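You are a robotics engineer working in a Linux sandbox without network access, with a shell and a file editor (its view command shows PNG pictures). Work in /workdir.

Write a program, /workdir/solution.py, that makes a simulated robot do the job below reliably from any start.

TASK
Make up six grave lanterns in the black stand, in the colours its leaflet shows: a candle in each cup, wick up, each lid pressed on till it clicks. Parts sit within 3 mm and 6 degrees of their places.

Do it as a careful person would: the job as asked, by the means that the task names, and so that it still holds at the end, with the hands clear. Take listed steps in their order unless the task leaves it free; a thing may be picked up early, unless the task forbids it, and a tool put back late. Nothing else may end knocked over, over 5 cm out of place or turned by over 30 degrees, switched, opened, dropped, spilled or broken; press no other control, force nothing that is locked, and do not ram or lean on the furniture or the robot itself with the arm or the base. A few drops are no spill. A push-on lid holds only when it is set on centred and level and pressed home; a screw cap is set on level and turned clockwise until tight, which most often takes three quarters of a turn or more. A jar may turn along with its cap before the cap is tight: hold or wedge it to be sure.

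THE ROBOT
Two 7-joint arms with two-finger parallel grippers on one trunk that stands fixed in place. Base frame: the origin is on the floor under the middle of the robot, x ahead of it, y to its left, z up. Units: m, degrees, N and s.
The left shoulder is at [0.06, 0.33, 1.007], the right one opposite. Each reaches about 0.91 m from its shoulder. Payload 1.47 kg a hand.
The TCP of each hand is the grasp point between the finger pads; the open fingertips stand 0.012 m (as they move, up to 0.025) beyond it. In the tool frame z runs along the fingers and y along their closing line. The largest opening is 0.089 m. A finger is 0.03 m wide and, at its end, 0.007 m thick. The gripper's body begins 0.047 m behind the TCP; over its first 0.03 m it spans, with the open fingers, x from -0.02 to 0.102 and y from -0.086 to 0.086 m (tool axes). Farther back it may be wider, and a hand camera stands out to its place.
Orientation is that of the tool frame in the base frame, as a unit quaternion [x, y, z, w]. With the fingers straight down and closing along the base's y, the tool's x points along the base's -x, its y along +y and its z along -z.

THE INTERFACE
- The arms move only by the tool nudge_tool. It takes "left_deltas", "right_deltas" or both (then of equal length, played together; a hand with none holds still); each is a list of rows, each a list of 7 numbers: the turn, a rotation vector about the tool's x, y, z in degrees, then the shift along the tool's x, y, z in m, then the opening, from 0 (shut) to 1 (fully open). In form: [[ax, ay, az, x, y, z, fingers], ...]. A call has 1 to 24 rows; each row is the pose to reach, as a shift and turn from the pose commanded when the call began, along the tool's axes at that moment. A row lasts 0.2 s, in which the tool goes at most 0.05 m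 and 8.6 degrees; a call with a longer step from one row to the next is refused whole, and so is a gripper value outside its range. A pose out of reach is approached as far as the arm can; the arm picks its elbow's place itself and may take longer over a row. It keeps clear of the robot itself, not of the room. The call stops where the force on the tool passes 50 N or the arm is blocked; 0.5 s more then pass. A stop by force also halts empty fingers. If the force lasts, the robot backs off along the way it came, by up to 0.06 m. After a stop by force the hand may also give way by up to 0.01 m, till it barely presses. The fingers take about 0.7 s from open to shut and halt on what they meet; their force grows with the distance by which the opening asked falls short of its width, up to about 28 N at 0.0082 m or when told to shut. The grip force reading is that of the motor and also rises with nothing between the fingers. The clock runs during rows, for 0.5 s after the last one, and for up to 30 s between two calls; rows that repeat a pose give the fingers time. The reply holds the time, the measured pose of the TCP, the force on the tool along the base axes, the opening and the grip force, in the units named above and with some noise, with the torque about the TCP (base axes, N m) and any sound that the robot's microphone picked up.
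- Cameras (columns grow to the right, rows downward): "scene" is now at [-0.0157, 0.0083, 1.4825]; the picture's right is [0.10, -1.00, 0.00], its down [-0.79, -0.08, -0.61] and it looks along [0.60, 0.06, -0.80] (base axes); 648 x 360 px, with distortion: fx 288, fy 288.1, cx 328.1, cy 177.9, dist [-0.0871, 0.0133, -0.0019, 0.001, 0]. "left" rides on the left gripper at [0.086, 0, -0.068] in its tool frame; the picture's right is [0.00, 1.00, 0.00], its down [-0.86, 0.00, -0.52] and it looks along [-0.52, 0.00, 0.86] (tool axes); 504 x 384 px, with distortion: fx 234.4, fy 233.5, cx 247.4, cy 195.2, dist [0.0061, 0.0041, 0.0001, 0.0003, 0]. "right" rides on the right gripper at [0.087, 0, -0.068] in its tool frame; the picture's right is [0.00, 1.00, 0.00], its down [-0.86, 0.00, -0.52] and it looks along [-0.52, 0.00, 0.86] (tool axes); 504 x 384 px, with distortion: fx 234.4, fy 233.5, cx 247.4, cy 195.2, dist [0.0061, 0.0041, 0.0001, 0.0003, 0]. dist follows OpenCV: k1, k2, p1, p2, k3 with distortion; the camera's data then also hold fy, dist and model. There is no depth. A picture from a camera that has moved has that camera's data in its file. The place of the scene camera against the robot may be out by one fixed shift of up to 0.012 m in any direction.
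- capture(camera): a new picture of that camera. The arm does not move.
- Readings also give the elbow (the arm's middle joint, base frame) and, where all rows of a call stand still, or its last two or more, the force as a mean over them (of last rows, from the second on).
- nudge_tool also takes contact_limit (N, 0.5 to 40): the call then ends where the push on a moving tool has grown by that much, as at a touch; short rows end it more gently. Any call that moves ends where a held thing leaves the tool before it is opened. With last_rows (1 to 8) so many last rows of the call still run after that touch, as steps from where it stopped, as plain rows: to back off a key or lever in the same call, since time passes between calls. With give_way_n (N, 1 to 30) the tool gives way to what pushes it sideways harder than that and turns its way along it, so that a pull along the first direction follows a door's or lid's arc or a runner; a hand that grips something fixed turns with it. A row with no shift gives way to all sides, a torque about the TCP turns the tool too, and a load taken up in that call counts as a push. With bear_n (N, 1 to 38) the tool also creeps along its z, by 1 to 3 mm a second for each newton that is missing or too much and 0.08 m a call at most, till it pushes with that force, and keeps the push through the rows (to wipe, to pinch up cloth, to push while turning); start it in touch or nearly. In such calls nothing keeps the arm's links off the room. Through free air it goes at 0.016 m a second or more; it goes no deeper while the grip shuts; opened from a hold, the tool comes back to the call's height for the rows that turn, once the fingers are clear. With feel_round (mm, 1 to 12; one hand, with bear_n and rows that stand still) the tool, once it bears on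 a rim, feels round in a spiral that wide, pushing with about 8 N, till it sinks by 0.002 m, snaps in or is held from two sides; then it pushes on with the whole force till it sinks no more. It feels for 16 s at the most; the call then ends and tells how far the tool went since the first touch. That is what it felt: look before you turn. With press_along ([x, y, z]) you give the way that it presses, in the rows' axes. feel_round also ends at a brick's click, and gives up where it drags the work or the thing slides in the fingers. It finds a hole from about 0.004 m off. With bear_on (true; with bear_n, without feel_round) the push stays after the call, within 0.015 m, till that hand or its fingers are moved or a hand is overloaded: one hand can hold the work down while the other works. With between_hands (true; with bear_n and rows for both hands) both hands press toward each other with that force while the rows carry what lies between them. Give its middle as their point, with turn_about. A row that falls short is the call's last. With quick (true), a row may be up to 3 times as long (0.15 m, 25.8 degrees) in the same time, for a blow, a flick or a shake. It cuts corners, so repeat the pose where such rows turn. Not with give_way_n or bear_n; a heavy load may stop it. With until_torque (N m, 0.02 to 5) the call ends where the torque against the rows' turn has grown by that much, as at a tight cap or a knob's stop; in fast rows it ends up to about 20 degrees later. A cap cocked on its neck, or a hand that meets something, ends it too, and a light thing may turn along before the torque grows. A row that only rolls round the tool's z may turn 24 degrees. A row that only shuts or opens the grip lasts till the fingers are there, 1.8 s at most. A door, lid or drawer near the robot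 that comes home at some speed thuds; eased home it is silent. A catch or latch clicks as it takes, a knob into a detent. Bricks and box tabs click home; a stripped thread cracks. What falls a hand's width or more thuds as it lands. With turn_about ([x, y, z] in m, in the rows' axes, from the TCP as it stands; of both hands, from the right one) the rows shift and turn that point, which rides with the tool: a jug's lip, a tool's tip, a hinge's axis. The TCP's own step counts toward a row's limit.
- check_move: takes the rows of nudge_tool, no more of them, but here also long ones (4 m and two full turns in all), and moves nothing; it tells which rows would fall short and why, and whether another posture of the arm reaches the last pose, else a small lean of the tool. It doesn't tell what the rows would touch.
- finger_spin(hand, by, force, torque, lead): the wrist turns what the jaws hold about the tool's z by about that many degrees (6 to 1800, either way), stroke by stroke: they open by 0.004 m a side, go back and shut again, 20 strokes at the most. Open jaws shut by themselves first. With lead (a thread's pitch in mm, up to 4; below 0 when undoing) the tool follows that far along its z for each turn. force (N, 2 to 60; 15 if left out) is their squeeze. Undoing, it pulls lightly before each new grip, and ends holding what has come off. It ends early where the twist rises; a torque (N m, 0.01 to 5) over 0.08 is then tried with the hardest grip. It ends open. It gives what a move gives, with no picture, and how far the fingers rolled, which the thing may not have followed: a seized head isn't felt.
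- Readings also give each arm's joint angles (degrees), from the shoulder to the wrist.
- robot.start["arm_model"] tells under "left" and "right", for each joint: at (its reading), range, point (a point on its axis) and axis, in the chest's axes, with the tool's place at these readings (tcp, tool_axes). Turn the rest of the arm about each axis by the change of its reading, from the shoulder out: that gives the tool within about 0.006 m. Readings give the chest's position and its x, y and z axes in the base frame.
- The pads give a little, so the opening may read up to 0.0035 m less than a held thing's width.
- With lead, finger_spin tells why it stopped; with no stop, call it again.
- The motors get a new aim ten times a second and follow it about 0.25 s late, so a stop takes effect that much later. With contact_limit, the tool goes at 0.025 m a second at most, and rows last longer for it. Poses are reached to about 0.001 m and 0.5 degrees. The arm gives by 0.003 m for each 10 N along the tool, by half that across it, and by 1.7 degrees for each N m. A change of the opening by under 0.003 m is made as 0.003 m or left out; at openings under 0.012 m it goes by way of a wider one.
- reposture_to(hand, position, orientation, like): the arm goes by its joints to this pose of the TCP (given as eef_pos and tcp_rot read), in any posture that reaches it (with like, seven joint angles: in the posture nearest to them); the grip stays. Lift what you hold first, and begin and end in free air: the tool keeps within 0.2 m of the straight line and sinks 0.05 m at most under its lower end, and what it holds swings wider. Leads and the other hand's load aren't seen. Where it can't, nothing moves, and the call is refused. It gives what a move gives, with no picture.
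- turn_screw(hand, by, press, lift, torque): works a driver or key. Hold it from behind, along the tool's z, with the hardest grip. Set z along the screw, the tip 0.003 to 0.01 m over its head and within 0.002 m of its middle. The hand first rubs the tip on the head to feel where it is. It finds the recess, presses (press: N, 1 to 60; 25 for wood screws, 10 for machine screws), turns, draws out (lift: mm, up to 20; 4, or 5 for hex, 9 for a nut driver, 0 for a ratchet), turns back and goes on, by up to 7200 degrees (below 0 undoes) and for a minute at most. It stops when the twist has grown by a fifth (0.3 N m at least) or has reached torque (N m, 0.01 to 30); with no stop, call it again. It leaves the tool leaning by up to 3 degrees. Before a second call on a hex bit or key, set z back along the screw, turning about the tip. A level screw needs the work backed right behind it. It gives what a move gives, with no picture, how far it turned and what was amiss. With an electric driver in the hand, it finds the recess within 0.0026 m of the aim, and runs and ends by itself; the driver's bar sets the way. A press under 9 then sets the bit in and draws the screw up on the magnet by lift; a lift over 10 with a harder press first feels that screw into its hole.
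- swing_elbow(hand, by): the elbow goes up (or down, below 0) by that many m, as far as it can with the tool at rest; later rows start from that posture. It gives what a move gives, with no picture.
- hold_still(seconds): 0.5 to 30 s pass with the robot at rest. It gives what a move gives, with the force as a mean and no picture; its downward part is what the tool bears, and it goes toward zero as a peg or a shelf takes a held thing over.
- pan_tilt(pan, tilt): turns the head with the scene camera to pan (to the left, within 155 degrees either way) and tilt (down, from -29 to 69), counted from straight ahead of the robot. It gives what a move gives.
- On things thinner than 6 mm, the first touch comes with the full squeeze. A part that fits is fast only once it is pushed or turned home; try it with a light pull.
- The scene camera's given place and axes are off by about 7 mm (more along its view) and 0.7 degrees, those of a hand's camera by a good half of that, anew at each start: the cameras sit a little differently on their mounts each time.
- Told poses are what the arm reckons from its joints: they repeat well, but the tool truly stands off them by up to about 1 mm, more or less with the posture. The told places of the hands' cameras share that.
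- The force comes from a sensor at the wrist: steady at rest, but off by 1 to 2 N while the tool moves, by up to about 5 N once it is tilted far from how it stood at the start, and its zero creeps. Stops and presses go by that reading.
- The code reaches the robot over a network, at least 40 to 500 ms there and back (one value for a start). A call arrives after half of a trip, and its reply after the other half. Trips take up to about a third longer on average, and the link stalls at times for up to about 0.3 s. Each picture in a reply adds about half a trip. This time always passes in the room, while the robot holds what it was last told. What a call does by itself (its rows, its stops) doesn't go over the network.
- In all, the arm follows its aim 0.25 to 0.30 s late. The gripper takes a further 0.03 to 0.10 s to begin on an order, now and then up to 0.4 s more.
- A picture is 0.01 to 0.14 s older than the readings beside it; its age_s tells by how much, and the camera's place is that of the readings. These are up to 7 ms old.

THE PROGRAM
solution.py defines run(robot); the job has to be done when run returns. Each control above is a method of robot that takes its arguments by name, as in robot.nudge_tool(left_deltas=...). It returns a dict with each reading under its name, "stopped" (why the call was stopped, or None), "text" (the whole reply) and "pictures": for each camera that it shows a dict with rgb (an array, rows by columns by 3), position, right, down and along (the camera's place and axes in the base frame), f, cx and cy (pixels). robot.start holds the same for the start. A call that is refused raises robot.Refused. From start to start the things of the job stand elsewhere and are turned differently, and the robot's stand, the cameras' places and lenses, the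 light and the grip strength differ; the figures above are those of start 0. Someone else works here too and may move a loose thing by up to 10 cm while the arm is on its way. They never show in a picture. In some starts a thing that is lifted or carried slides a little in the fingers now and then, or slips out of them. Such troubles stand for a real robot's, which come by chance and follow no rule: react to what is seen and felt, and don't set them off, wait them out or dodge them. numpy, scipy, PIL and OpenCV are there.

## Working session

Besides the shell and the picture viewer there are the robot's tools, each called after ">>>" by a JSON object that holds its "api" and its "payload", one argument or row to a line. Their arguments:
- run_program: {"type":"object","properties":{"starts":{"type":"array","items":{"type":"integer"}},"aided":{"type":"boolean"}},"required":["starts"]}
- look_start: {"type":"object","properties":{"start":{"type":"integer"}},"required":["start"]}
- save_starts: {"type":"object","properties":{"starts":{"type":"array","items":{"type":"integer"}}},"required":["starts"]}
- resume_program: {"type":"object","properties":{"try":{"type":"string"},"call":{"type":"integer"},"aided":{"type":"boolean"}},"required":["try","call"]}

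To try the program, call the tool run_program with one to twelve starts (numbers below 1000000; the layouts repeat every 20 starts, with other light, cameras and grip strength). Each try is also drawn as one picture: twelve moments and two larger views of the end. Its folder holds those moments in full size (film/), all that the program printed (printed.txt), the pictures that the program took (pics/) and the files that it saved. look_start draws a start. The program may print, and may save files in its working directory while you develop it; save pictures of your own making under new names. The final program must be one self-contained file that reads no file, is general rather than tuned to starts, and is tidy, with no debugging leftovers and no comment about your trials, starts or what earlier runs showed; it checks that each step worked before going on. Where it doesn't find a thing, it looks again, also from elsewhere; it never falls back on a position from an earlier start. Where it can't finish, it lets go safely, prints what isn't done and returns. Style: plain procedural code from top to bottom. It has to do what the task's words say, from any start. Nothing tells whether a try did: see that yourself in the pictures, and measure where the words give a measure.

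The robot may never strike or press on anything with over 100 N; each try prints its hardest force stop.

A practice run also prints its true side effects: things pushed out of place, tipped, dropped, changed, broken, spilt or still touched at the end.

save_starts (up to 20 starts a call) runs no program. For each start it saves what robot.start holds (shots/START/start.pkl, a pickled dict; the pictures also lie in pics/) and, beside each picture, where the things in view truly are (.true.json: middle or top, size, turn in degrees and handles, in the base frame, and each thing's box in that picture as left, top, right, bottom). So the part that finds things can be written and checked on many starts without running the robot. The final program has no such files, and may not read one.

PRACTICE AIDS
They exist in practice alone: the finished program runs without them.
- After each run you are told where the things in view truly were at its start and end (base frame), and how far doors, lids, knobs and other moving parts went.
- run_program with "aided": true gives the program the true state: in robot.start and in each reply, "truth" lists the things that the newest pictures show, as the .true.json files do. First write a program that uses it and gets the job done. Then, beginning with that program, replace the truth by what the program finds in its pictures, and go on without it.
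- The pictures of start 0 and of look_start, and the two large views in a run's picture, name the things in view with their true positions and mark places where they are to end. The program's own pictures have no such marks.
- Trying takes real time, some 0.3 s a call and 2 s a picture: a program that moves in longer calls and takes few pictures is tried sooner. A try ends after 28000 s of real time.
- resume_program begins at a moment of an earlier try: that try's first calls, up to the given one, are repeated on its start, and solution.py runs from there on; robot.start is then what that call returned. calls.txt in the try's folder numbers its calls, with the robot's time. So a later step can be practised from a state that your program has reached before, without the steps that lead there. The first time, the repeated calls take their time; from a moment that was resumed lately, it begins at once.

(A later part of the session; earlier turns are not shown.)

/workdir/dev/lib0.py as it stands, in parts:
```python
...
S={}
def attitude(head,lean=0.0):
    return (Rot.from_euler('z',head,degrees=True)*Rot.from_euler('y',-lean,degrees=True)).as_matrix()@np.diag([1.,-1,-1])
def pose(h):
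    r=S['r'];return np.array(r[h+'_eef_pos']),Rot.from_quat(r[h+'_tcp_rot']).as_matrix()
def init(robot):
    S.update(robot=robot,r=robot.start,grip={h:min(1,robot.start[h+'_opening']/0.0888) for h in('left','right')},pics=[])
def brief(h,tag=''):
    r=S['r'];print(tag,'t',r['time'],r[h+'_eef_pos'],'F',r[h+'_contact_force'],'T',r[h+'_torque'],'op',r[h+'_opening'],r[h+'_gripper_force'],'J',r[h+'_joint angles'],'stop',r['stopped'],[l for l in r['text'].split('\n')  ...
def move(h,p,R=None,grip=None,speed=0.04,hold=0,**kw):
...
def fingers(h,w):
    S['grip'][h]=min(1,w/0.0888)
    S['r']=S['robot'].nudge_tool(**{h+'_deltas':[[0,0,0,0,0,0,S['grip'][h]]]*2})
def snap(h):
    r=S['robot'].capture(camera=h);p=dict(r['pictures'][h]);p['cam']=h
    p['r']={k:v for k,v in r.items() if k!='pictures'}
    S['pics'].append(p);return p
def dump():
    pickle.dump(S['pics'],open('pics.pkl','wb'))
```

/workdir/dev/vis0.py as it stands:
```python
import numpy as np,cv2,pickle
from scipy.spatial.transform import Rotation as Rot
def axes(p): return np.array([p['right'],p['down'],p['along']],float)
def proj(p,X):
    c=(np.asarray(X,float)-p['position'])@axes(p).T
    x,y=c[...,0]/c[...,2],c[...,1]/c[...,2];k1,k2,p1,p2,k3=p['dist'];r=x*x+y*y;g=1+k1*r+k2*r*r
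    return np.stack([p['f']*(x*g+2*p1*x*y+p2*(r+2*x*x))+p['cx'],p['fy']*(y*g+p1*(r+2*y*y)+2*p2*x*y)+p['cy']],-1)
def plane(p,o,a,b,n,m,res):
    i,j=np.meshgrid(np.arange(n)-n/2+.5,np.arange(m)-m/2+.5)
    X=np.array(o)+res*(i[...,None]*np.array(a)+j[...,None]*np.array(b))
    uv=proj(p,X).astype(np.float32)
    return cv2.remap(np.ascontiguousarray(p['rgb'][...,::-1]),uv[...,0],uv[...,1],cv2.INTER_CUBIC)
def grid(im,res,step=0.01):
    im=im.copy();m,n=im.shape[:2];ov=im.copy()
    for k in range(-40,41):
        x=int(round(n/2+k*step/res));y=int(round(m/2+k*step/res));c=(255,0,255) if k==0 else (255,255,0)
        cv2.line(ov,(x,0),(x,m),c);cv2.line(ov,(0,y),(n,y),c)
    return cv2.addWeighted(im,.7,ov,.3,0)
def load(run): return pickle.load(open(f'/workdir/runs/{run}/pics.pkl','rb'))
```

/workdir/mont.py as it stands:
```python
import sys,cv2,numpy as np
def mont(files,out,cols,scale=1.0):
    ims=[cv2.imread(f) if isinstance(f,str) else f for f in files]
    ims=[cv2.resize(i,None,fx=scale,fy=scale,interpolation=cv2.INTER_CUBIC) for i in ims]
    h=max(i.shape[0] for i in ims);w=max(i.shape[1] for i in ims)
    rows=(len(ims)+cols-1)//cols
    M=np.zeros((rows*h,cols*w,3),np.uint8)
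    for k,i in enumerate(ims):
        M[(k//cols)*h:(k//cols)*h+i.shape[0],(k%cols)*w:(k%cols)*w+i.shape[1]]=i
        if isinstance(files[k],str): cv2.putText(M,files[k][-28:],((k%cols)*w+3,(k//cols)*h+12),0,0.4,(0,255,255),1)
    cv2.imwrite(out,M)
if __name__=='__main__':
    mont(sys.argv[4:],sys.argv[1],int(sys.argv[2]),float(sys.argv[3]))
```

View /workdir/tmp/a.png

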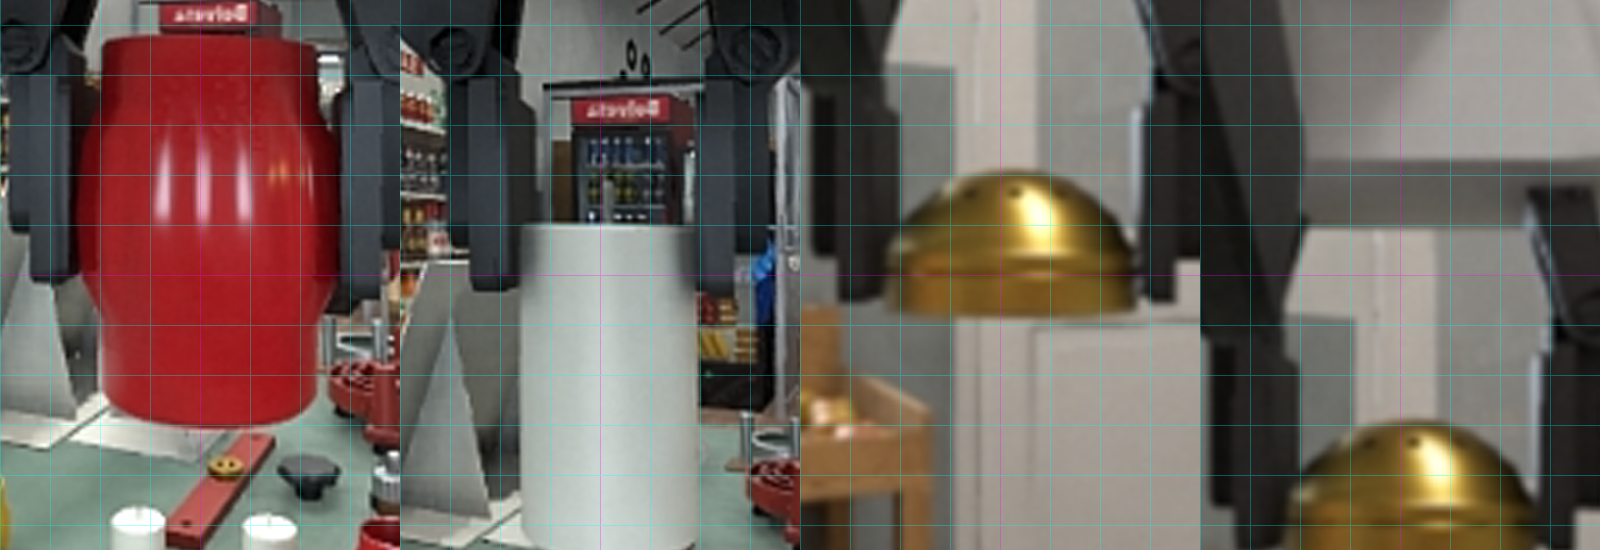

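View /workdir/tmp/b.png

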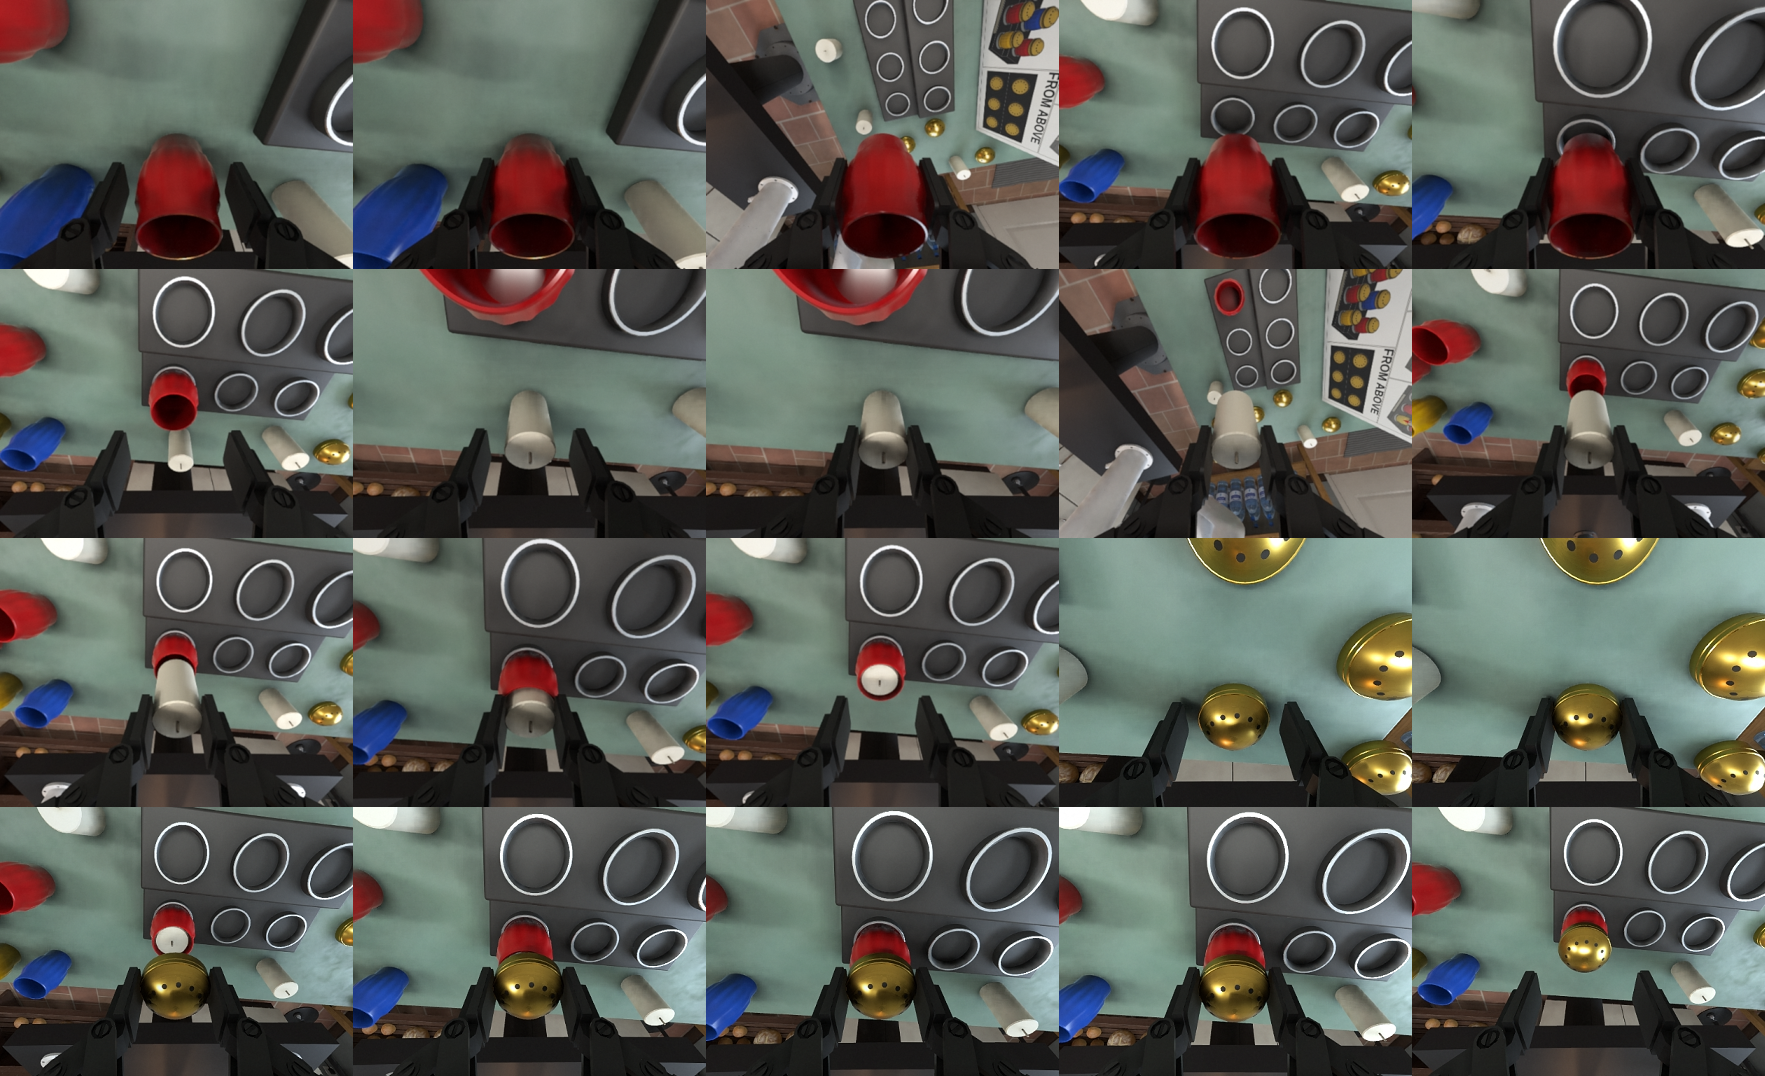

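```bash
cd /workdir; tail -3 runs/004_start3/calls.txt | cut -c1-200; cat > dev/e3.py <<'E'
def run(robot):
    init(robot);T=.749;H='right';L='left';ring=[.5505,-.003]
    fingers(H,0);move(H,[*ring,T+.145])
    r=move(H,[*ring,T+.12],contact_limit=3,speed=.002);brief(H,'touch');print(r['stopped'])
    for f in (10,20,28,34,38):
        S['r']=r=robot.nudge_tool(right_deltas=[[0,0,0,0,0,0,0]]*8,bear_n=f);brief(H);print({k:v for k,v in r.items() if k not in robot.start or 'mean' in k})
    move(H,[*ring,T+.19]);fingers(H,.1);p=snap(H)
    for t in p['r']['truth']:
        if np.hypot(t['centre'][0]-ring[0],t['centre'][1]-ring[1])<0.03: print('   ',t)
    move(H,[.5,-.15,1.0]);move(L,[.5,.15,1.12],attitude(90,-59));fingers(L,.1)
    p=snap('left');c=p['position']+0.33*p['along']-[0,0,.07]
    for hd,w in((-90,.089),(-90,.065),(-90,.04),(0,.065)):
        move(H,c,attitude(hd,0));fingers(H,w);brief(H);snap(L)['other']=pose(H)
    dump()
E
sed -i "s/print(tag,'t'/print(tag,h[0],'t'/" dev/lib0.py; cat dev/lib0.py dev/e3.py > solution.py
```

```text
88 111.0 s nudge_tool
89 112.1 s nudge_tool
90 112.2 s capture
```

>>> {"api": "resume_program", "payload": {
  "try": "runs/004_start3",
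  "call": 89,
  "aided": true
}}

```text
start 3: the program ran to its end; ended at 149 s after 27 calls; force stops 0; side effects: none; picture: runs/005_start3/film.png
truly, at the start (base frame, m): lantern stand middle [0.581, -0.086, 0.778], turned -96.0 degrees; red lantern cup middle [0.557, 0.276, 0.784], turned -13.0 degrees; wax candle middle [0.717, 0.224, 0.785], turned -13.0 degrees; blue lantern cup middle [0.461, 0.201, 0.784], turned 28.0 degrees; wax candle middle [0.635, 0.258, 0.785], turned -81.0 degrees; red lantern cup middle [0.492, 0.101, 0.784], turned 166.0 degrees; wax candle middle [0.447, -0.175, 0.785], turned 55.0 degrees; yellow lantern cup middle [0.476, 0.285, 0.784], turned -176.0 degrees; wax candle middle [0.642, -0.401, 0.785], turned 103.0 degrees; red lantern cup middle [0.595, 0.181, 0.784], turned 119.0 degrees; wax candle middle [0.665, 0.092, 0.785], turned -22.0 degrees; yellow lantern cup middle [0.84, 0.2, 0.784], turned 68.0 degrees; wax candle middle [0.444, -0.013, 0.785], turned 88.0 degrees; lantern lid middle [0.455, -0.379, 0.763], turned -10.0 degrees; lantern lid middle [0.349, -0.417, 0.763], turned -43.0 degrees; lantern lid middle [0.409, -0.288, 0.763], turned 54.0 degrees
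truly, at the end (base frame, m): lantern stand middle [0.581, -0.086, 0.778], turned -96.0 degrees; red lantern cup middle [0.557, 0.276, 0.784], turned -13.0 degrees; wax candle middle [0.717, 0.224, 0.785], turned -13.0 degrees; blue lantern cup middle [0.461, 0.201, 0.784], turned 28.0 degrees; wax candle middle [0.635, 0.258, 0.785], turned -81.0 degrees; red lantern cup middle [0.55, -0.003, 0.806], turned 166.0 degrees; wax candle middle [0.447, -0.175, 0.785], turned 55.0 degrees; yellow lantern cup middle [0.476, 0.285, 0.784], turned -176.0 degrees; wax candle middle [0.642, -0.401, 0.785], turned 103.0 degrees; red lantern cup middle [0.595, 0.181, 0.784], turned 119.0 degrees; wax candle middle [0.665, 0.092, 0.785], turned -22.0 degrees; yellow lantern cup middle [0.84, 0.2, 0.784], turned 68.0 degrees; lantern lid middle [0.455, -0.379, 0.763], turned -10.0 degrees; lantern lid middle [0.349, -0.417, 0.763], turned -43.0 degrees; lantern lid middle [0.55, -0.003, 0.847], turned 54.0 degrees; lantern lid middle [0.724, -0.406, 0.763], turned -179.0 degrees
 now lies on the row's line, as far along as the tool got []
stopped in row 7 (right hand): the force on the tool changed by as much as was asked; the commanded pose now lies on the row's line, as far along as the tool got
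 r t 118.7 [0.5514, -0.002, 0.886] F [-0.9, -1.3, 10.2] T [-0.05, 0.04, -0.01] op 0.0 22.1 J [161.1, -67.3, -93.1, 89.0, -67.2, 87.4, 69.1] stop None []
{'left_mean force': [1.51, 1.54, -0.55], 'right_mean force': [-0.86, -1.43, 9.13]}
 r t 121.0 [0.551, -0.0016, 0.8851] F [-2.4, -4.0, 19.8] T [-0.11, 0.12, -0.03] op 0.0 22.5 J [161.0, -67.3, -93.2, 89.2, -67.4, 87.1, 69.3] stop None ['heard: snap']
{'left_mean force': [1.51, 1.56, -0.58], 'right_mean force': [-1.87, -3.36, 17.98], 'heard': 'snap'}
 r t 123.2 [0.5509, -0.0011, 0.8851] F [-3.0, -5.7, 28.5] T [-0.18, 0.13, -0.03] op 0.0 21.4 J [160.9, -67.3, -93.2, 89.4, -67.5, 86.8, 69.4] stop None []
{'left_mean force': [1.48, 1.54, -0.57], 'right_mean force': [-3.05, -5.33, 27.1]}
 r t 125.5 [0.5515, -0.0009, 0.8851] F [-3.5, -6.4, 34.2] T [-0.2, 0.16, -0.01] op 0.0 21.5 J [160.9, -67.3, -93.2, 89.5, -67.6, 86.6, 69.3] stop None []
{'left_mean force': [1.47, 1.54, -0.58], 'right_mean force': [-3.65, -6.34, 33.42]}
 r t 127.8 [0.5516, -0.0005, 0.8852] F [-4.2, -7.5, 38.0] T [-0.23, 0.18, 0.0] op 0.0 21.8 J [160.9, -67.3, -93.3, 89.5, -67.6, 86.5, 69.3] stop None []
{'left_mean force': [1.47, 1.55, -0.57], 'right_mean force': [-4.01, -7.24, 37.22]}
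    {'name': 'red lantern cup', 'centre': [0.55, -0.003, 0.806], 'size': [0.054, 0.054, 0.07], 'yaw': 166.0, 'tilt': 0, 'foot_top_z': [0.771, 0.841]}
    {'name': 'wax candle', 'centre': [0.551, -0.002, 0.811], 'size': [0.036, 0.036, 0.072], 'yaw': 83.0, 'tilt': 0, 'foot_top_z': [0.775, 0.847]}
    {'name': 'lantern lid', 'centre': [0.55, -0.003, 0.847], 'size': [0.051, 0.051, 0.028], 'yaw': 54.0, 'tilt': 0, 'foot_top_z': [0.833, 0.861]}
 r t 139.9 [0.5002, -0.0786, 1.0116] F [0.2, -0.2, -0.1] T [0.03, 0.03, -0.02] op 0.0888 0.1 J [139.9, -41.7, -86.0, 99.5, -41.7, 85.8, 149.1] stop None []
 r t 142.4 [0.5, -0.0786, 1.0116] F [0.0, 0.0, -0.3] T [0.0, 0.0, -0.01] op 0.0648 0.0 J [139.0, -41.6, -85.4, 100.4, -41.8, 84.8, 149.7] stop None []
 r t 144.6 [0.5012, -0.0778, 1.0117] F [0.0, -0.1, -0.1] T [0.02, 0.01, -0.02] op 0.0397 0.1 J [140.2, -41.7, -86.3, 99.3, -41.7, 85.7, 149.0] stop None []
 r t 149.1 [0.4998, -0.0786, 1.0117] F [-0.1, -0.2, -0.3] T [0.03, 0.0, -0.01] op 0.0643 0.1 J [142.9, -57.2, -76.7, 98.3, -55.3, 96.4, 67.3] stop None []
```

```bash
cd /workdir/dev; head -2 ../runs/005_start3/printed.txt | cut -c1-150; python3 - <<'E'
from vis0 import *
import sys;sys.path.append('..');from mont import mont
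P=load('005_start3')
ims=[]
for p in P:
  if 'other' in p:
    c=p['other'][0];print(c-p['position'])
    ims.append(grid(plane(p,c+[0,0,.1],p['right'],[0,0,-1],480,560,.0005),.0005,.02))
mont(ims,'../tmp/a.png',4)
E
```

```text
touch r t 116.5 [0.5507, -0.003, 0.8864] F [-0.1, -0.1, 0.5] T [0.0, 0.0, -0.02] op 0.0 22.3 J [161.1, -67.2, -93.1, 89.0, -67.1, 87.7, 69.1] stop sto
stopped in row 7 (right hand): the force on the tool changed by as much as was asked; the commanded pose now lies on the row's line, as far along as t
[ 0.0008 -0.3301 -0.0684]
[ 0.0006 -0.3301 -0.0684]
[ 0.0018 -0.3293 -0.0683]
[ 0.0004 -0.3301 -0.0683]
```

View /workdir/tmp/a.png

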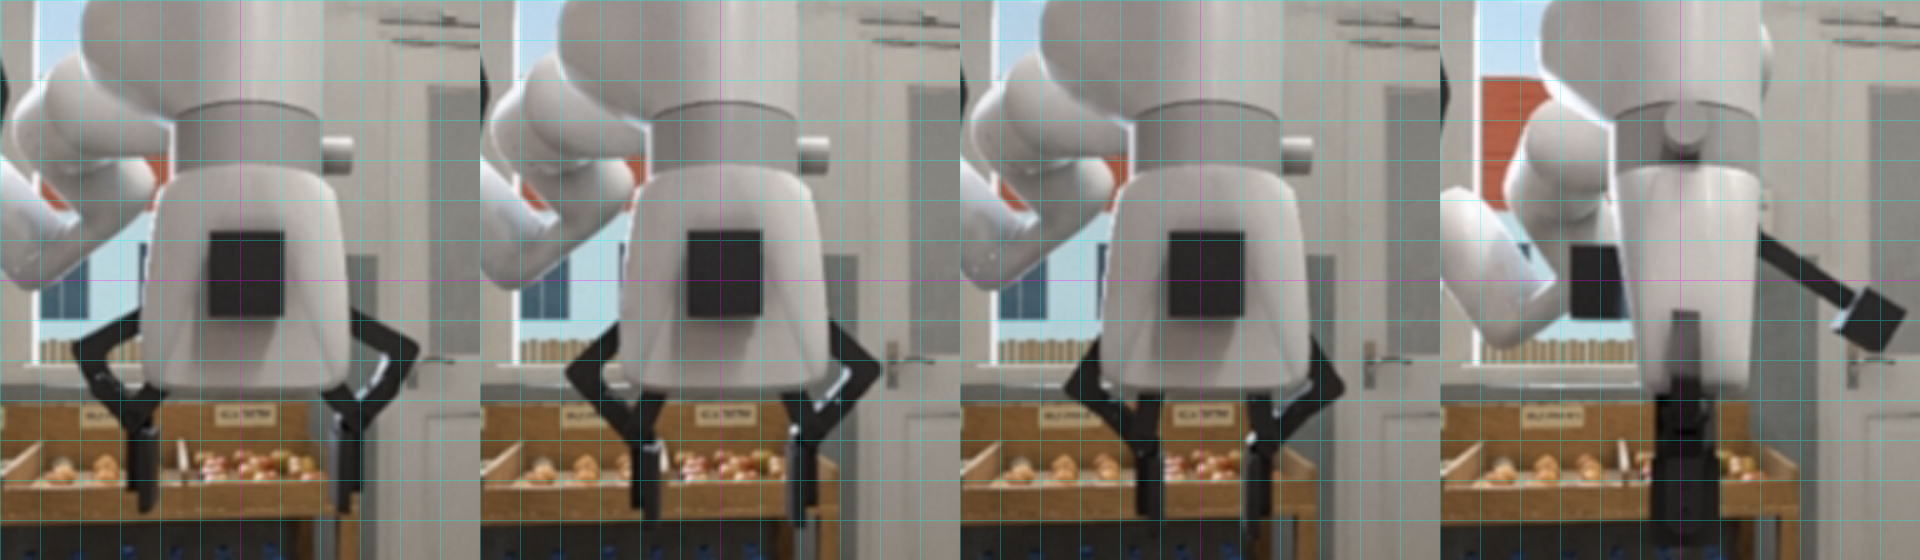

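```bash
cd /workdir
cat > dev/p1_head.py <<'E'
"""Make up six grave lanterns in the two-tier stand: cups, then candles, then lids pressed home."""
import cv2
import numpy as np
from scipy import ndimage
from scipy.optimize import least_squares, linear_sum_assignment
from scipy.spatial.transform import Rotation

UP = np.array([0.0, 0.0, 1.0])
HANDS = ("left", "right")
SIDE = {"left": 1, "right": -1}
OTHER = {"left": "right", "right": "left"}
FULL_OPENING = 0.0888

# The stand, in its own axes: x along the rows, y toward the upper tier, z up from the table.
STAND_HALF = np.array([0.122, 0.080])
SEATS = np.array([[i * 0.078, y, z] for y, z in ((0.04, 0.046), (-0.04, 0.022)) for i in (-1, 0, 1)])
RING_HEIGHT, RING_RADIUS = 0.012, 0.0253

# The parts: outline as (radius, height) pairs, width between the pads, how far the jaws are told to go
# under that width, height of the fingertips over the part's foot, and height of that foot over the seat.
PROFILE = {
    "cup": [(0.022, 0.0), (0.0255, 0.027), (0.0265, 0.034), (0.0266, 0.040), (0.0258, 0.047), (0.022, 0.070)],
    "candle": [(0.018, 0.0), (0.018, 0.064)],
    "lid": [(0.025, 0.0), (0.0254, 0.009), (0.0235, 0.014), (0.020, 0.019), (0.015, 0.0235), (0.008, 0.027),
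            (0.001, 0.028)],
}
HEIGHT = {kind: outline[-1][1] for kind, outline in PROFILE.items()}
RADIUS = {kind: max(r for r, _ in outline) for kind, outline in PROFILE.items()}
WIDTH = {"cup": 0.052, "candle": 0.036, "lid": 0.0505}
SQUEEZE = {"cup": 0.006, "candle": 0.009, "lid": 0.009}
TIP_HEIGHT = {"cup": 0.024, "candle": 0.047, "lid": 0.0015}
SEAT_HEIGHT = {"cup": 0.0, "candle": 0.004, "lid": 0.063}
MOUTH_HEIGHT = {"cup": RING_HEIGHT, "candle": 0.070, "lid": 0.070}
E
cat > dev/p2_move.py <<'E'


# ---------------------------------------------------------------- moving

def unit(v):
    return v / np.linalg.norm(v, axis=-1, keepdims=True)


def turn(axis, degrees):
    return Rotation.from_euler(axis, degrees, degrees=True).as_matrix()


def attitude(heading, lean):
    """Tool axes with the camera's side toward heading and the fingers leaning that way from straight down."""
    h, a = np.broadcast_arrays(np.radians(heading), np.radians(lean))
    x = np.stack([np.cos(h) * np.cos(a), np.sin(h) * np.cos(a), np.sin(a)], -1)
    y = np.stack([np.sin(h), -np.cos(h), 0 * h], -1)
    return np.stack([x, y, np.cross(x, y)], -1)


def heading_lean(axes):
    return np.degrees([np.arctan2(axes[0, 1], -axes[1, 1]), np.arctan2(axes[2, 0], -axes[2, 2])])


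def shoulder(hand):
    return np.array([0.06, 0.33 * SIDE[hand], 1.007])


def bearing(hand, point):
    way = point - shoulder(hand)
    return np.degrees(np.arctan2(way[..., 1], way[..., 0]))


def tool_pose(job, hand):
    reading = job["reading"]
    return np.array(reading[hand + "_eef_pos"]), Rotation.from_quat(reading[hand + "_tcp_rot"]).as_matrix()


def fingertip(opening):
    """How far the fingertips stand beyond the TCP."""
    return np.sqrt(0.055 ** 2 - (opening / 2 - 0.0092) ** 2) - 0.030


def note(job, reply):
    job["reading"] = reply
    job["heard"] += str(reply.get("heard", ""))
    return not reply["stopped"]


def send(job, hand, steps, **options):
    """Play rows of turn and shift with the present grip; tells whether they ran to their end."""
    grip = float(np.clip(job["opening"][hand] / FULL_OPENING, 0, 1))
    rows = [[*map(float, step), grip] for step in steps]
    return note(job, job["robot"].nudge_tool(**{hand + "_deltas": rows}, **options))


def set_fingers(job, hand, opening):
    job["opening"][hand] = opening
    send(job, hand, np.zeros((3, 6)))
    return job["reading"][hand + "_opening"]


def follow(job, hand, poses, step=0.035, **options):
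    """Go through poses in straight lines, easing in and out of each; tells whether nothing stopped the hand."""
    place, axes = tool_pose(job, hand)
    track = []
    for goal, goal_axes in poses:
        swing = Rotation.from_matrix(axes.T @ goal_axes).as_rotvec()
        count = int(np.ceil(max(np.linalg.norm(goal - place) / step, np.degrees(np.linalg.norm(swing)) / 6, 1)))
        for share in np.arange(1, count + 1) / count:
            share -= 0.3 * np.sin(2 * np.pi * share) / (2 * np.pi)
            track.append((place + share * (goal - place), axes @ Rotation.from_rotvec(share * swing).as_matrix()))
        place, axes = goal, goal_axes
    track.append(track[-1])
    for first in range(0, len(track), 24):
        place, axes = tool_pose(job, hand)
        steps = [[*Rotation.from_matrix(axes.T @ a).as_rotvec(degrees=True), *(axes.T @ (p - place))]
                 for p, a in track[first:first + 24]]
        if not send(job, hand, steps, **options):
            return False
    return True


def settle(job, hand, place, axes):
    """Bring the tool exactly to a pose close by; tells whether it got there."""
    for _ in range(4):
        now, now_axes = tool_pose(job, hand)
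        miss = (now - place) * [1, 1, 0.4]
        if np.linalg.norm(miss) < 0.0004 and np.abs(now_axes - axes).max() < 0.007:
            return True
        if not follow(job, hand, [(place, axes)], step=0.015):
            return False
    return np.linalg.norm(tool_pose(job, hand)[0] - place) < 0.002


# ---------------------------------------------------------------- room for the hand and reach of the arm

def block(xs, ys, zs):
    return np.stack(np.meshgrid(xs, ys, zs), -1).reshape(-1, 3)


def finger_blocks(opening):
    """Points on the tip, the pad and the link of each finger, in tool axes."""
    y, z = opening / 2, fingertip(opening)
    across = np.linspace(-0.015, 0.015, 5)
    knuckle, joint = np.array([0, y + 0.015, z - 0.040]), np.array([0, 0.057 + 0.66 * y, -0.030 - 0.8 * y])
    link = np.linspace(knuckle, joint, 5)
    one = [block(across, [y, y + 0.007], [z]), block(across, [y, y + 0.013], z - np.linspace(0.010, 0.040, 4)),
           np.vstack([link + [x, 0, 0] for x in (-0.012, 0.012)])]
    return [[piece * [1, side, 1] for piece in one] for side in (1, -1)]


def hand_points(opening):
    """Points on the outside of the hand in tool axes, and the room that each should have."""
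    fingers = np.vstack([piece for finger in finger_blocks(opening) for piece in finger])
    body = np.vstack([
        block(np.linspace(-0.025, 0.025, 3), np.linspace(-0.052, 0.052, 5), [-0.047]),
        block([-0.036, 0.036], np.linspace(-0.052, 0.052, 4), [-0.09, -0.13, -0.17, -0.21, -0.25]),
        block([-0.058], [-0.016, 0.016], [-0.082, -0.118]),
        np.array([[x, y, z] for y in (-0.014, 0.014)
                  for x, z in ((0.06, -0.10), (0.08, -0.075), (0.10, -0.062), (0.115, -0.083))])])
    return np.vstack([fingers, body]), np.r_[np.full(len(fingers), 0.007), np.full(len(body), 0.018)]


def middle(part):
    return part["foot"] + part["axis"] * HEIGHT[part["kind"]] / 2


def upright(part):
    return part["axis"][2] > 0.97


def column_gap(beside, above):
    return np.hypot(np.maximum(beside, 0), np.maximum(above, 0)) + np.minimum(np.maximum(beside, above), 0)


def room_at(job, points, skip=()):
    """Distance from points to the stand, the parts but those in skip, and whatever else is on the table."""
    cells = (points - [*MAP_CORNER, job["table"]]) / MAP_CELL
    room = ndimage.map_coordinates(job["clutter"], np.moveaxis(cells, -1, 0), order=1, mode="nearest")
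    local = (points - job["stand"][:3]) @ turn("z", job["stand"][3])
    for seat in SEATS[[1, 4]]:
        out = np.abs(local[..., :2] - seat[:2]) - STAND_HALF * [1, 0.5]
        room = np.minimum(room, column_gap(column_gap(out[..., 0], out[..., 1]), local[..., 2] - seat[2] - RING_HEIGHT))
    for part in job["loose"] + [part for stack in job["stacks"] for part in stack]:
        if not any(part is other for other in skip):
            kind, centre = part["kind"], middle(part)
            radius = RADIUS[kind] if abs(part["axis"][2]) > 0.9 else max(RADIUS[kind], HEIGHT[kind] / 2)
            top = centre[2] + max(HEIGHT[kind] / 2 * abs(part["axis"][2]), RADIUS[kind] * (1 - part["axis"][2] ** 2))
            beside = np.hypot(points[..., 0] - centre[0], points[..., 1] - centre[1]) - radius
            room = np.minimum(room, column_gap(beside, points[..., 2] - top))
    return room


def crowding(job, places, axes, opening, skip=()):
    """Cost of tool poses for coming near things: 0 with room to spare, 10 where the hand would touch."""
    points, wanted = hand_points(opening)
    points = places[..., None, :] + points @ np.swapaxes(axes, -1, -2)
    room = room_at(job, points, skip)
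    room = np.where(wanted > 0.01, np.minimum(room, points[..., 2] - job["table"]), room)
    share = (room / wanted).min(-1)
    return 10 * np.maximum(1 - share, 0) ** 2 + 0.3 * np.clip(2 - share, 0, 1)


def strain(hand, places, axes):
    """Cost of tool poses for the arm: high when it is stretched or folded, or its wrist straight or wound up."""
    along = axes[..., 2]
    flange = places - 0.247 * along - shoulder(hand)
    forearm = unit(flange)
    for _ in range(3):
        wrist = flange - 0.076 * unit(forearm - along * (forearm * along).sum(-1, keepdims=True) + 1e-9)
        span = np.linalg.norm(wrist, axis=-1, keepdims=True)
        out = wrist / span
        dip = np.arccos(np.clip((span ** 2 + 0.351 ** 2 - 0.298 ** 2) / (2 * span * 0.351), -1, 1)) + 0.222
        forearm = out * np.cos(dip) - unit(UP - out * out[..., 2:]) * np.sin(dip)
    bend = np.degrees(np.arccos(np.clip((forearm * along).sum(-1), -1, 1)))
    beyond = (np.cross(forearm, along) * unit(np.cross(out, UP))).sum(-1)
    span = span[..., 0]
    return ((np.maximum(span - 0.620, 0) / 0.012) ** 2 + 1000 * np.maximum(span - 0.642, 0)
            + (np.maximum(0.21 - span, 0) / 0.02) ** 2 + (np.maximum(28 - bend, 0) / 8) ** 2
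            + (np.maximum(beyond, 0) / 0.15) ** 2)
E
cat > dev/p4_plan.py <<'E'


# ---------------------------------------------------------------- choosing grips and ways

SWINGS = np.arange(-130, 131, 10.0)
LEANS = np.arange(0, 51, 5.0)
LEAN_COST = {"cup": (LEANS / 40) ** 2, "candle": (LEANS / 40) ** 2, "lid": (LEANS / 16) ** 2}
PLAY_TAKE, PLAY_LEAVE = 0.014, 0.008
TOO_COSTLY = 6.0


def seat_place(job, seat):
    return job["stand"][:3] + turn("z", job["stand"][3]) @ SEATS[seat]


def grip_place(kind, foot, axes):
    """Where the TCP goes to hold an upright part; a leaning pad meets it nearer to its lower corner."""
    rise = axes[..., 2, 0]
    cross = -0.008 * np.clip(rise / 0.42, -1, 1)
    height = TIP_HEIGHT[kind] + 0.015 * np.abs(rise) + cross * rise
    return foot + height[..., None] * UP - cross[..., None] * axes[..., 0] - fingertip(WIDTH[kind]) * axes[..., 2]


def grip_table(job, hand, kind, foot, play, lift, skip):
    """For each lean, the best heading for holding an upright part at foot, and its cost."""
    headings = bearing(hand, foot) + SWINGS
    axes = attitude(headings[None, :], LEANS[:, None])
    places = grip_place(kind, foot, axes)
    cost = (crowding(job, places, axes, WIDTH[kind] + play, skip) + (SWINGS / 110) ** 2
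            + np.maximum(strain(hand, places, axes), strain(hand, places + lift * UP, axes)))
    return cost.min(1), headings[cost.argmin(1)]


def take_table(job, hand, part):
    return grip_table(job, hand, part["kind"], part["foot"], PLAY_TAKE, 0.07, [part])


def seat_table(job, hand, kind, seat):
    foot = seat_place(job, seat) + max(SEAT_HEIGHT[kind], MOUTH_HEIGHT[kind] - TIP_HEIGHT[kind] - 0.006) * UP
    lift = seat_place(job, seat)[2] + MOUTH_HEIGHT[kind] + 0.03 - foot[2]
    return grip_table(job, hand, kind, foot, PLAY_LEAVE, lift, job["stacks"][seat])


def join_tables(kind, hand, take, leave):
    cost = take[0] + leave[0] + LEAN_COST[kind]
    best = cost.argmin()
    return {"cost": cost[best], "hand": hand, "take": attitude(take[1][best], LEANS[best]),
            "leave": attitude(leave[1][best], LEANS[best])}


def find_way(job, hand, goal, goal_axes, load=None):
    """Poses that lead up, across and down to a goal, clear of things with the hand and the points of its load."""
    start, start_axes = tool_pose(job, hand)
    ends = np.array([heading_lean(start_axes), heading_lean(goal_axes)])
    for end, place in zip(ends, (start, goal)):
        end[0] = (end[0] - bearing(hand, place) + 180) % 360 - 180 + bearing(hand, place)
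    points = hand_points(job["reading"][hand + "_opening"])[0][::2]
    if load is not None:
        points = np.vstack([points, load])
    count = int(max(np.linalg.norm((goal - start)[:2]) / 0.02, np.abs(ends[1] - ends[0]).max() / 8, 2)) + 1
    share = np.linspace(0, 1, count)[:, None]
    angles = ends[0] + share * (ends[1] - ends[0])
    axes = attitude(angles[:, 0], angles[:, 1])
    line = start + share * (goal - start)
    inward = unit((shoulder(hand) - (start + goal) / 2) * [1, 1, 0])
    best = (np.inf, None)
    for bow in (0, 0.06, -0.06, 0.13, 0.2):
        for rise in np.arange(0, 0.25, 0.015):
            cost = 8 * rise + 5 * abs(bow)
            if cost >= best[0]:
                break
            places = line + bow * np.sin(np.pi * share) * inward
            places[:, 2] = np.maximum(line[:, 2], min(start[2], goal[2]) + rise)
            room = room_at(job, places[:, None] + points @ np.swapaxes(axes, 1, 2)).min(1)
            wanted = np.full(count, 0.025)
            wanted[[0, -1]] = 0.01
            cost += 30 * np.maximum(1 - room / wanted, 0).max() ** 2 + 0.5 * strain(hand, places, axes).max()
            if cost < best[0]:
                best = (cost, places)
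    keep = np.unique(np.linspace(0, count - 1, 5).round().astype(int))
    return [(best[1][i], axes[i]) for i in keep] + [(goal, goal_axes)]
E
```

```text
(no output)
```

```bash
cd /workdir; cat > dev/e4.py <<'E'
import pickle
MAP_CORNER=(0.2,-0.7);MAP_CELL=0.008
LOG=[]
def brief(job,h,tag=''):
    r=job['reading'];print(tag,h[0],'t',r['time'],r[h+'_eef_pos'],'F',r[h+'_contact_force'],'op',r[h+'_opening'],r[h+'_gripper_force'],'J',np.round(r[h+'_joint angles']).astype(int),(r['stopped'] or '')[:18],job['heard']);job['heard']=''
def snap(job,h,tag):
    r=job['robot'].capture(camera=h);p=dict(r['pictures'][h]);p['png']=cv2.imencode('.png',p.pop('rgb'))[1]
    p.update(cam=h,tag=tag,truth=r['truth'],reading={k:v for k,v in job['reading'].items() if k not in('pictures','truth','text')});LOG.append(p)
    out=[]
    for t in r['truth']:
        k=t['name'].split()[-1]
        if k=='stand': job['stand']=np.array([*t['centre'][:2],t['foot_top_z'][0],t['yaw']]);job['table']=t['foot_top_z'][0]
        elif k in PROFILE: out.append(dict(kind=k,colour=t['name'].split()[0],foot=np.array([*t['centre'][:2],t['centre'][2]-(.036 if k=='candle' else HEIGHT[k]/2)]),axis=turn('y',t['tilt'])@UP,tilt=t['tilt']))
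    return out
def view(target,d,head,lean):
    R=attitude(head,lean);return target-R@(np.array([.086,0,-.068])+d*np.array([-.42,0,.907])),R
def park(job,h):
    follow(job,h,find_way(job,h,np.array([.42,.5*SIDE[h],1.08]),attitude(20*SIDE[h],20)))
def near(L,p,kind): return min([q for q in L if q['kind']==kind] or [dict(foot=p+9,tilt=-1)],key=lambda q:np.linalg.norm(q['foot']-p))
def run(robot):
    try: run2(robot)
    finally: pickle.dump(LOG,open('log.pkl','wb'))
def run2(robot):
    job=dict(robot=robot,reading=robot.start,heard='',opening={h:FULL_OPENING for h in HANDS},loose=[],stacks=[[] for _ in SEATS],clutter=np.ones((2,2,2)))
    def add(L):
        for q in L:
            if all(np.linalg.norm(q['foot']-o['foot'])>.01 for o in job['loose']): job['loose'].append(q)
    for h in HANDS:
        s=SIDE[h];follow(job,h,[(np.array([.45,.36*s,1.1]),attitude(-90*s,0)),(np.array([.42,.5*s,1.08]),attitude(20*s,20))]);brief(job,h,'park')
    note(job,robot.pan_tilt(pan=3,tilt=45));add(snap(job,'scene','scene'))
    for h in HANDS:
        s=SIDE[h];y0=job['stand'][1]
        for x,y in((.45,.36),(.66,.34),(.64,.10),(.45,.10)):
            p=np.array([x,y0+s*y,1.06]);follow(job,h,[(p,attitude(bearing(h,p)*.5,28))]);add(snap(job,h,'survey'))
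        c=job['stand'][:3]+.04*UP
        for sw,lean,d in((0,35,.25),(-60,15,.25),(65,15,.25)):
            p,R=view(c,d,bearing(h,c)+sw,lean);follow(job,h,find_way(job,h,p,R));brief(job,h,'calib %.1f'%strain(h,p,R));snap(job,h,'calib')
        park(job,h)
    print(len(job['loose']))
    last=None
    for kind in PROFILE:
        todo=list(range(6))
        while todo:
            seats=[s for s in todo if s<3 or kind!='cup'] or todo
            parts=[p for p in job['loose'] if p['kind']==kind]
            TT={(h,i):take_table(job,h,p) for h in HANDS for i,p in enumerate(parts)}
            ST={(h,s):seat_table(job,h,kind,s) for h in HANDS for s in seats}
            PL=[[min((join_tables(kind,h,TT[h,i],ST[h,s]) for h in HANDS),key=lambda q:q['cost']) for i in range(len(parts))] for s in seats]
            C=np.array([[PL[a][i]['cost']+(1e5 if kind=='cup' and p['colour']!=['red','blue','red','yellow','red','yellow'][s] else 0) for i,p in enumerate(parts)] for a,s in enumerate(seats)])
            A,I=linear_sum_assignment(C);k=np.argmin([C[a,i]+.5*(PL[a][i]['hand']!=last) for a,i in zip(A,I)])
            seat,part,pl=seats[A[k]],parts[I[k]],PL[A[k]][I[k]];todo.remove(seat);h=pl['hand']
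            print('==',kind,seat,h,part['foot'],'cost %.1f'%pl['cost'],heading_lean(pl['take']).round(),heading_lean(pl['leave']).round())
            if last and last!=h: park(job,last)
            last=h;R=pl['take']
            job['opening'][h]=WIDTH[kind]+PLAY_TAKE
            for _ in range(3):
                g=grip_place(kind,part['foot'],R)
                follow(job,h,find_way(job,h,g+(HEIGHT[kind]-TIP_HEIGHT[kind]+.025)*UP,R))
                L=[q for q in snap(job,h,'hover '+kind) if all(o is part or np.linalg.norm(o['foot']-q['foot'])>.01 for o in job['loose']) and q['foot'][2]<job['table']+.01]
                q=near(L,part['foot'],kind)
                if np.linalg.norm(q['foot']-part['foot'])<.001 or q['tilt']<0:break
                print('MOVED',part['foot'],q['foot']);part['foot']=q['foot']
            follow(job,h,[(g,R)],step=.01);settle(job,h,g,R);set_fingers(job,h,WIDTH[kind]-SQUEEZE[kind]);brief(job,h,'grip')
            def inhand(tag):
                p,A=tool_pose(job,h);e=p+A@off;q=near(snap(job,h,tag+' '+kind),e,kind)
                print('    ',tag,'dev',((q['foot']-e)*1000).round(1),q['tilt'],job['reading'][h+'_opening'],job['heard'],'SLID' if np.linalg.norm(q['foot']-e)>.0025 or q['tilt']>1 else '')
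            off=R.T@(part['foot']-g);inhand('gripped')
            job['loose']=[o for o in job['loose'] if o is not part]
            follow(job,h,[(g+.07*UP,R)],step=.02);inhand('lifted')
            R=pl['leave'];sp=seat_place(job,seat);g=grip_place(kind,sp+(MOUTH_HEIGHT[kind]+.004)*UP,R)
            t=np.arange(8)*np.pi/4;load=off+RADIUS[kind]*np.stack([np.cos(t),np.sin(t),0*t],1)@R
            a=g-.04*unit(R[:,0]*[1,1,0])+.02*UP
            while room_at(job,a+load@R.T).min()<.015:a=a+.005*UP
            follow(job,h,find_way(job,h,a,R,load));inhand('approach')
            sp=seat_place(job,seat) if kind=='cup' or not job['stacks'][seat] else job['stacks'][seat][0]['foot'];g=grip_place(kind,sp+(MOUTH_HEIGHT[kind]+.004)*UP,R)
            follow(job,h,[(np.r_[g[:2],a[2]],R),(g,R)],step=.015);settle(job,h,g,R);inhand('above')
            if job['reading'][h+'_opening']<WIDTH[kind]-.004:
                print('LOST');follow(job,h,[(g+.12*UP,R)]);park(job,h);print([(q['kind'],q['foot'],q['tilt']) for q in snap(job,'scene','lost') if q['kind']==kind]);continue
            e=grip_place(kind,sp+SEAT_HEIGHT[kind]*UP,R)
            follow(job,h,[(e-.003*UP,R)],step=.003,contact_limit=5);brief(job,h,'down %.1f'%((tool_pose(job,h)[0]-e)[2]*1000))
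            set_fingers(job,h,WIDTH[kind]+PLAY_LEAVE);p=tool_pose(job,h)[0];follow(job,h,[(p+(HEIGHT[kind]-TIP_HEIGHT[kind]+.025)*UP,R)],step=.02)
            q=near(snap(job,h,'after '+kind),sp+SEAT_HEIGHT[kind]*UP,kind);print('    placed',((q['foot']-seat_place(job,seat))*1000).round(1),q['tilt'])
            job['stacks'][seat].append(q if np.linalg.norm(q['foot']-sp)<.07 else dict(kind=kind,foot=sp+SEAT_HEIGHT[kind]*UP,axis=UP))
            if kind=='lid':
                set_fingers(job,h,0);tip=R@np.array([-.014*(R[2,0]>.02),0,fingertip(0)]);top=sp+.091*UP
                follow(job,h,[(top-tip+.008*UP,R)],step=.01);follow(job,h,[(top-tip-.003*UP,R)],step=.002,contact_limit=4);brief(job,h,'touch %.1f'%((tool_pose(job,h)[0]-top+tip)[2]*1000))
                for f in(15,25,38):
                    send(job,h,np.zeros((8,6)),bear_n=f,press_along=[float(v) for v in -R[2]]);hd=job['heard'];brief(job,h,'press %.1f'%((tool_pose(job,h)[0]-top+tip)[2]*1000))
                    if hd:break
                follow(job,h,[(top-tip+.05*UP,R)],step=.02);q=near(snap(job,h,'pressed'),top,kind);print('    pressed',((q['foot']-seat_place(job,seat))*1000).round(1),q['tilt'])
    park(job,last);snap(job,'scene','end')
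E
cat dev/p1_head.py dev/p2_move.py dev/p4_plan.py dev/e4.py > solution.py; python3 -c "
from solution import *
import re
src=open('dev/p2_move.py').read().replace('    span = span[..., 0]','    print(bend,beyond,span);span = span[..., 0]');exec(src)
print(strain('left',np.array([.492,.101,.794]),attitude(0,0)),strain('left',np.array([.5,.3,1.05]),attitude(0,31)),strain('left',np.array([.53,.276,.87]),attitude(0,31)),strain('left',np.array([.9,.33,.85]),attitude(0,31)),heading_lean(attitude(40,20)))"
```

```text
37.0989970995798 -0.6031940268120566 [0.41434008]
35.548156839125994 -0.5797327866066292 [0.32951526]
6.886268476981489 0.00547752222031234 [0.28866322]
44.48555823567574 -0.7007294627407723 [0.64782819]
0.0 0.0 6.966796896921189 11.206027494246927 [40. 20.]
```

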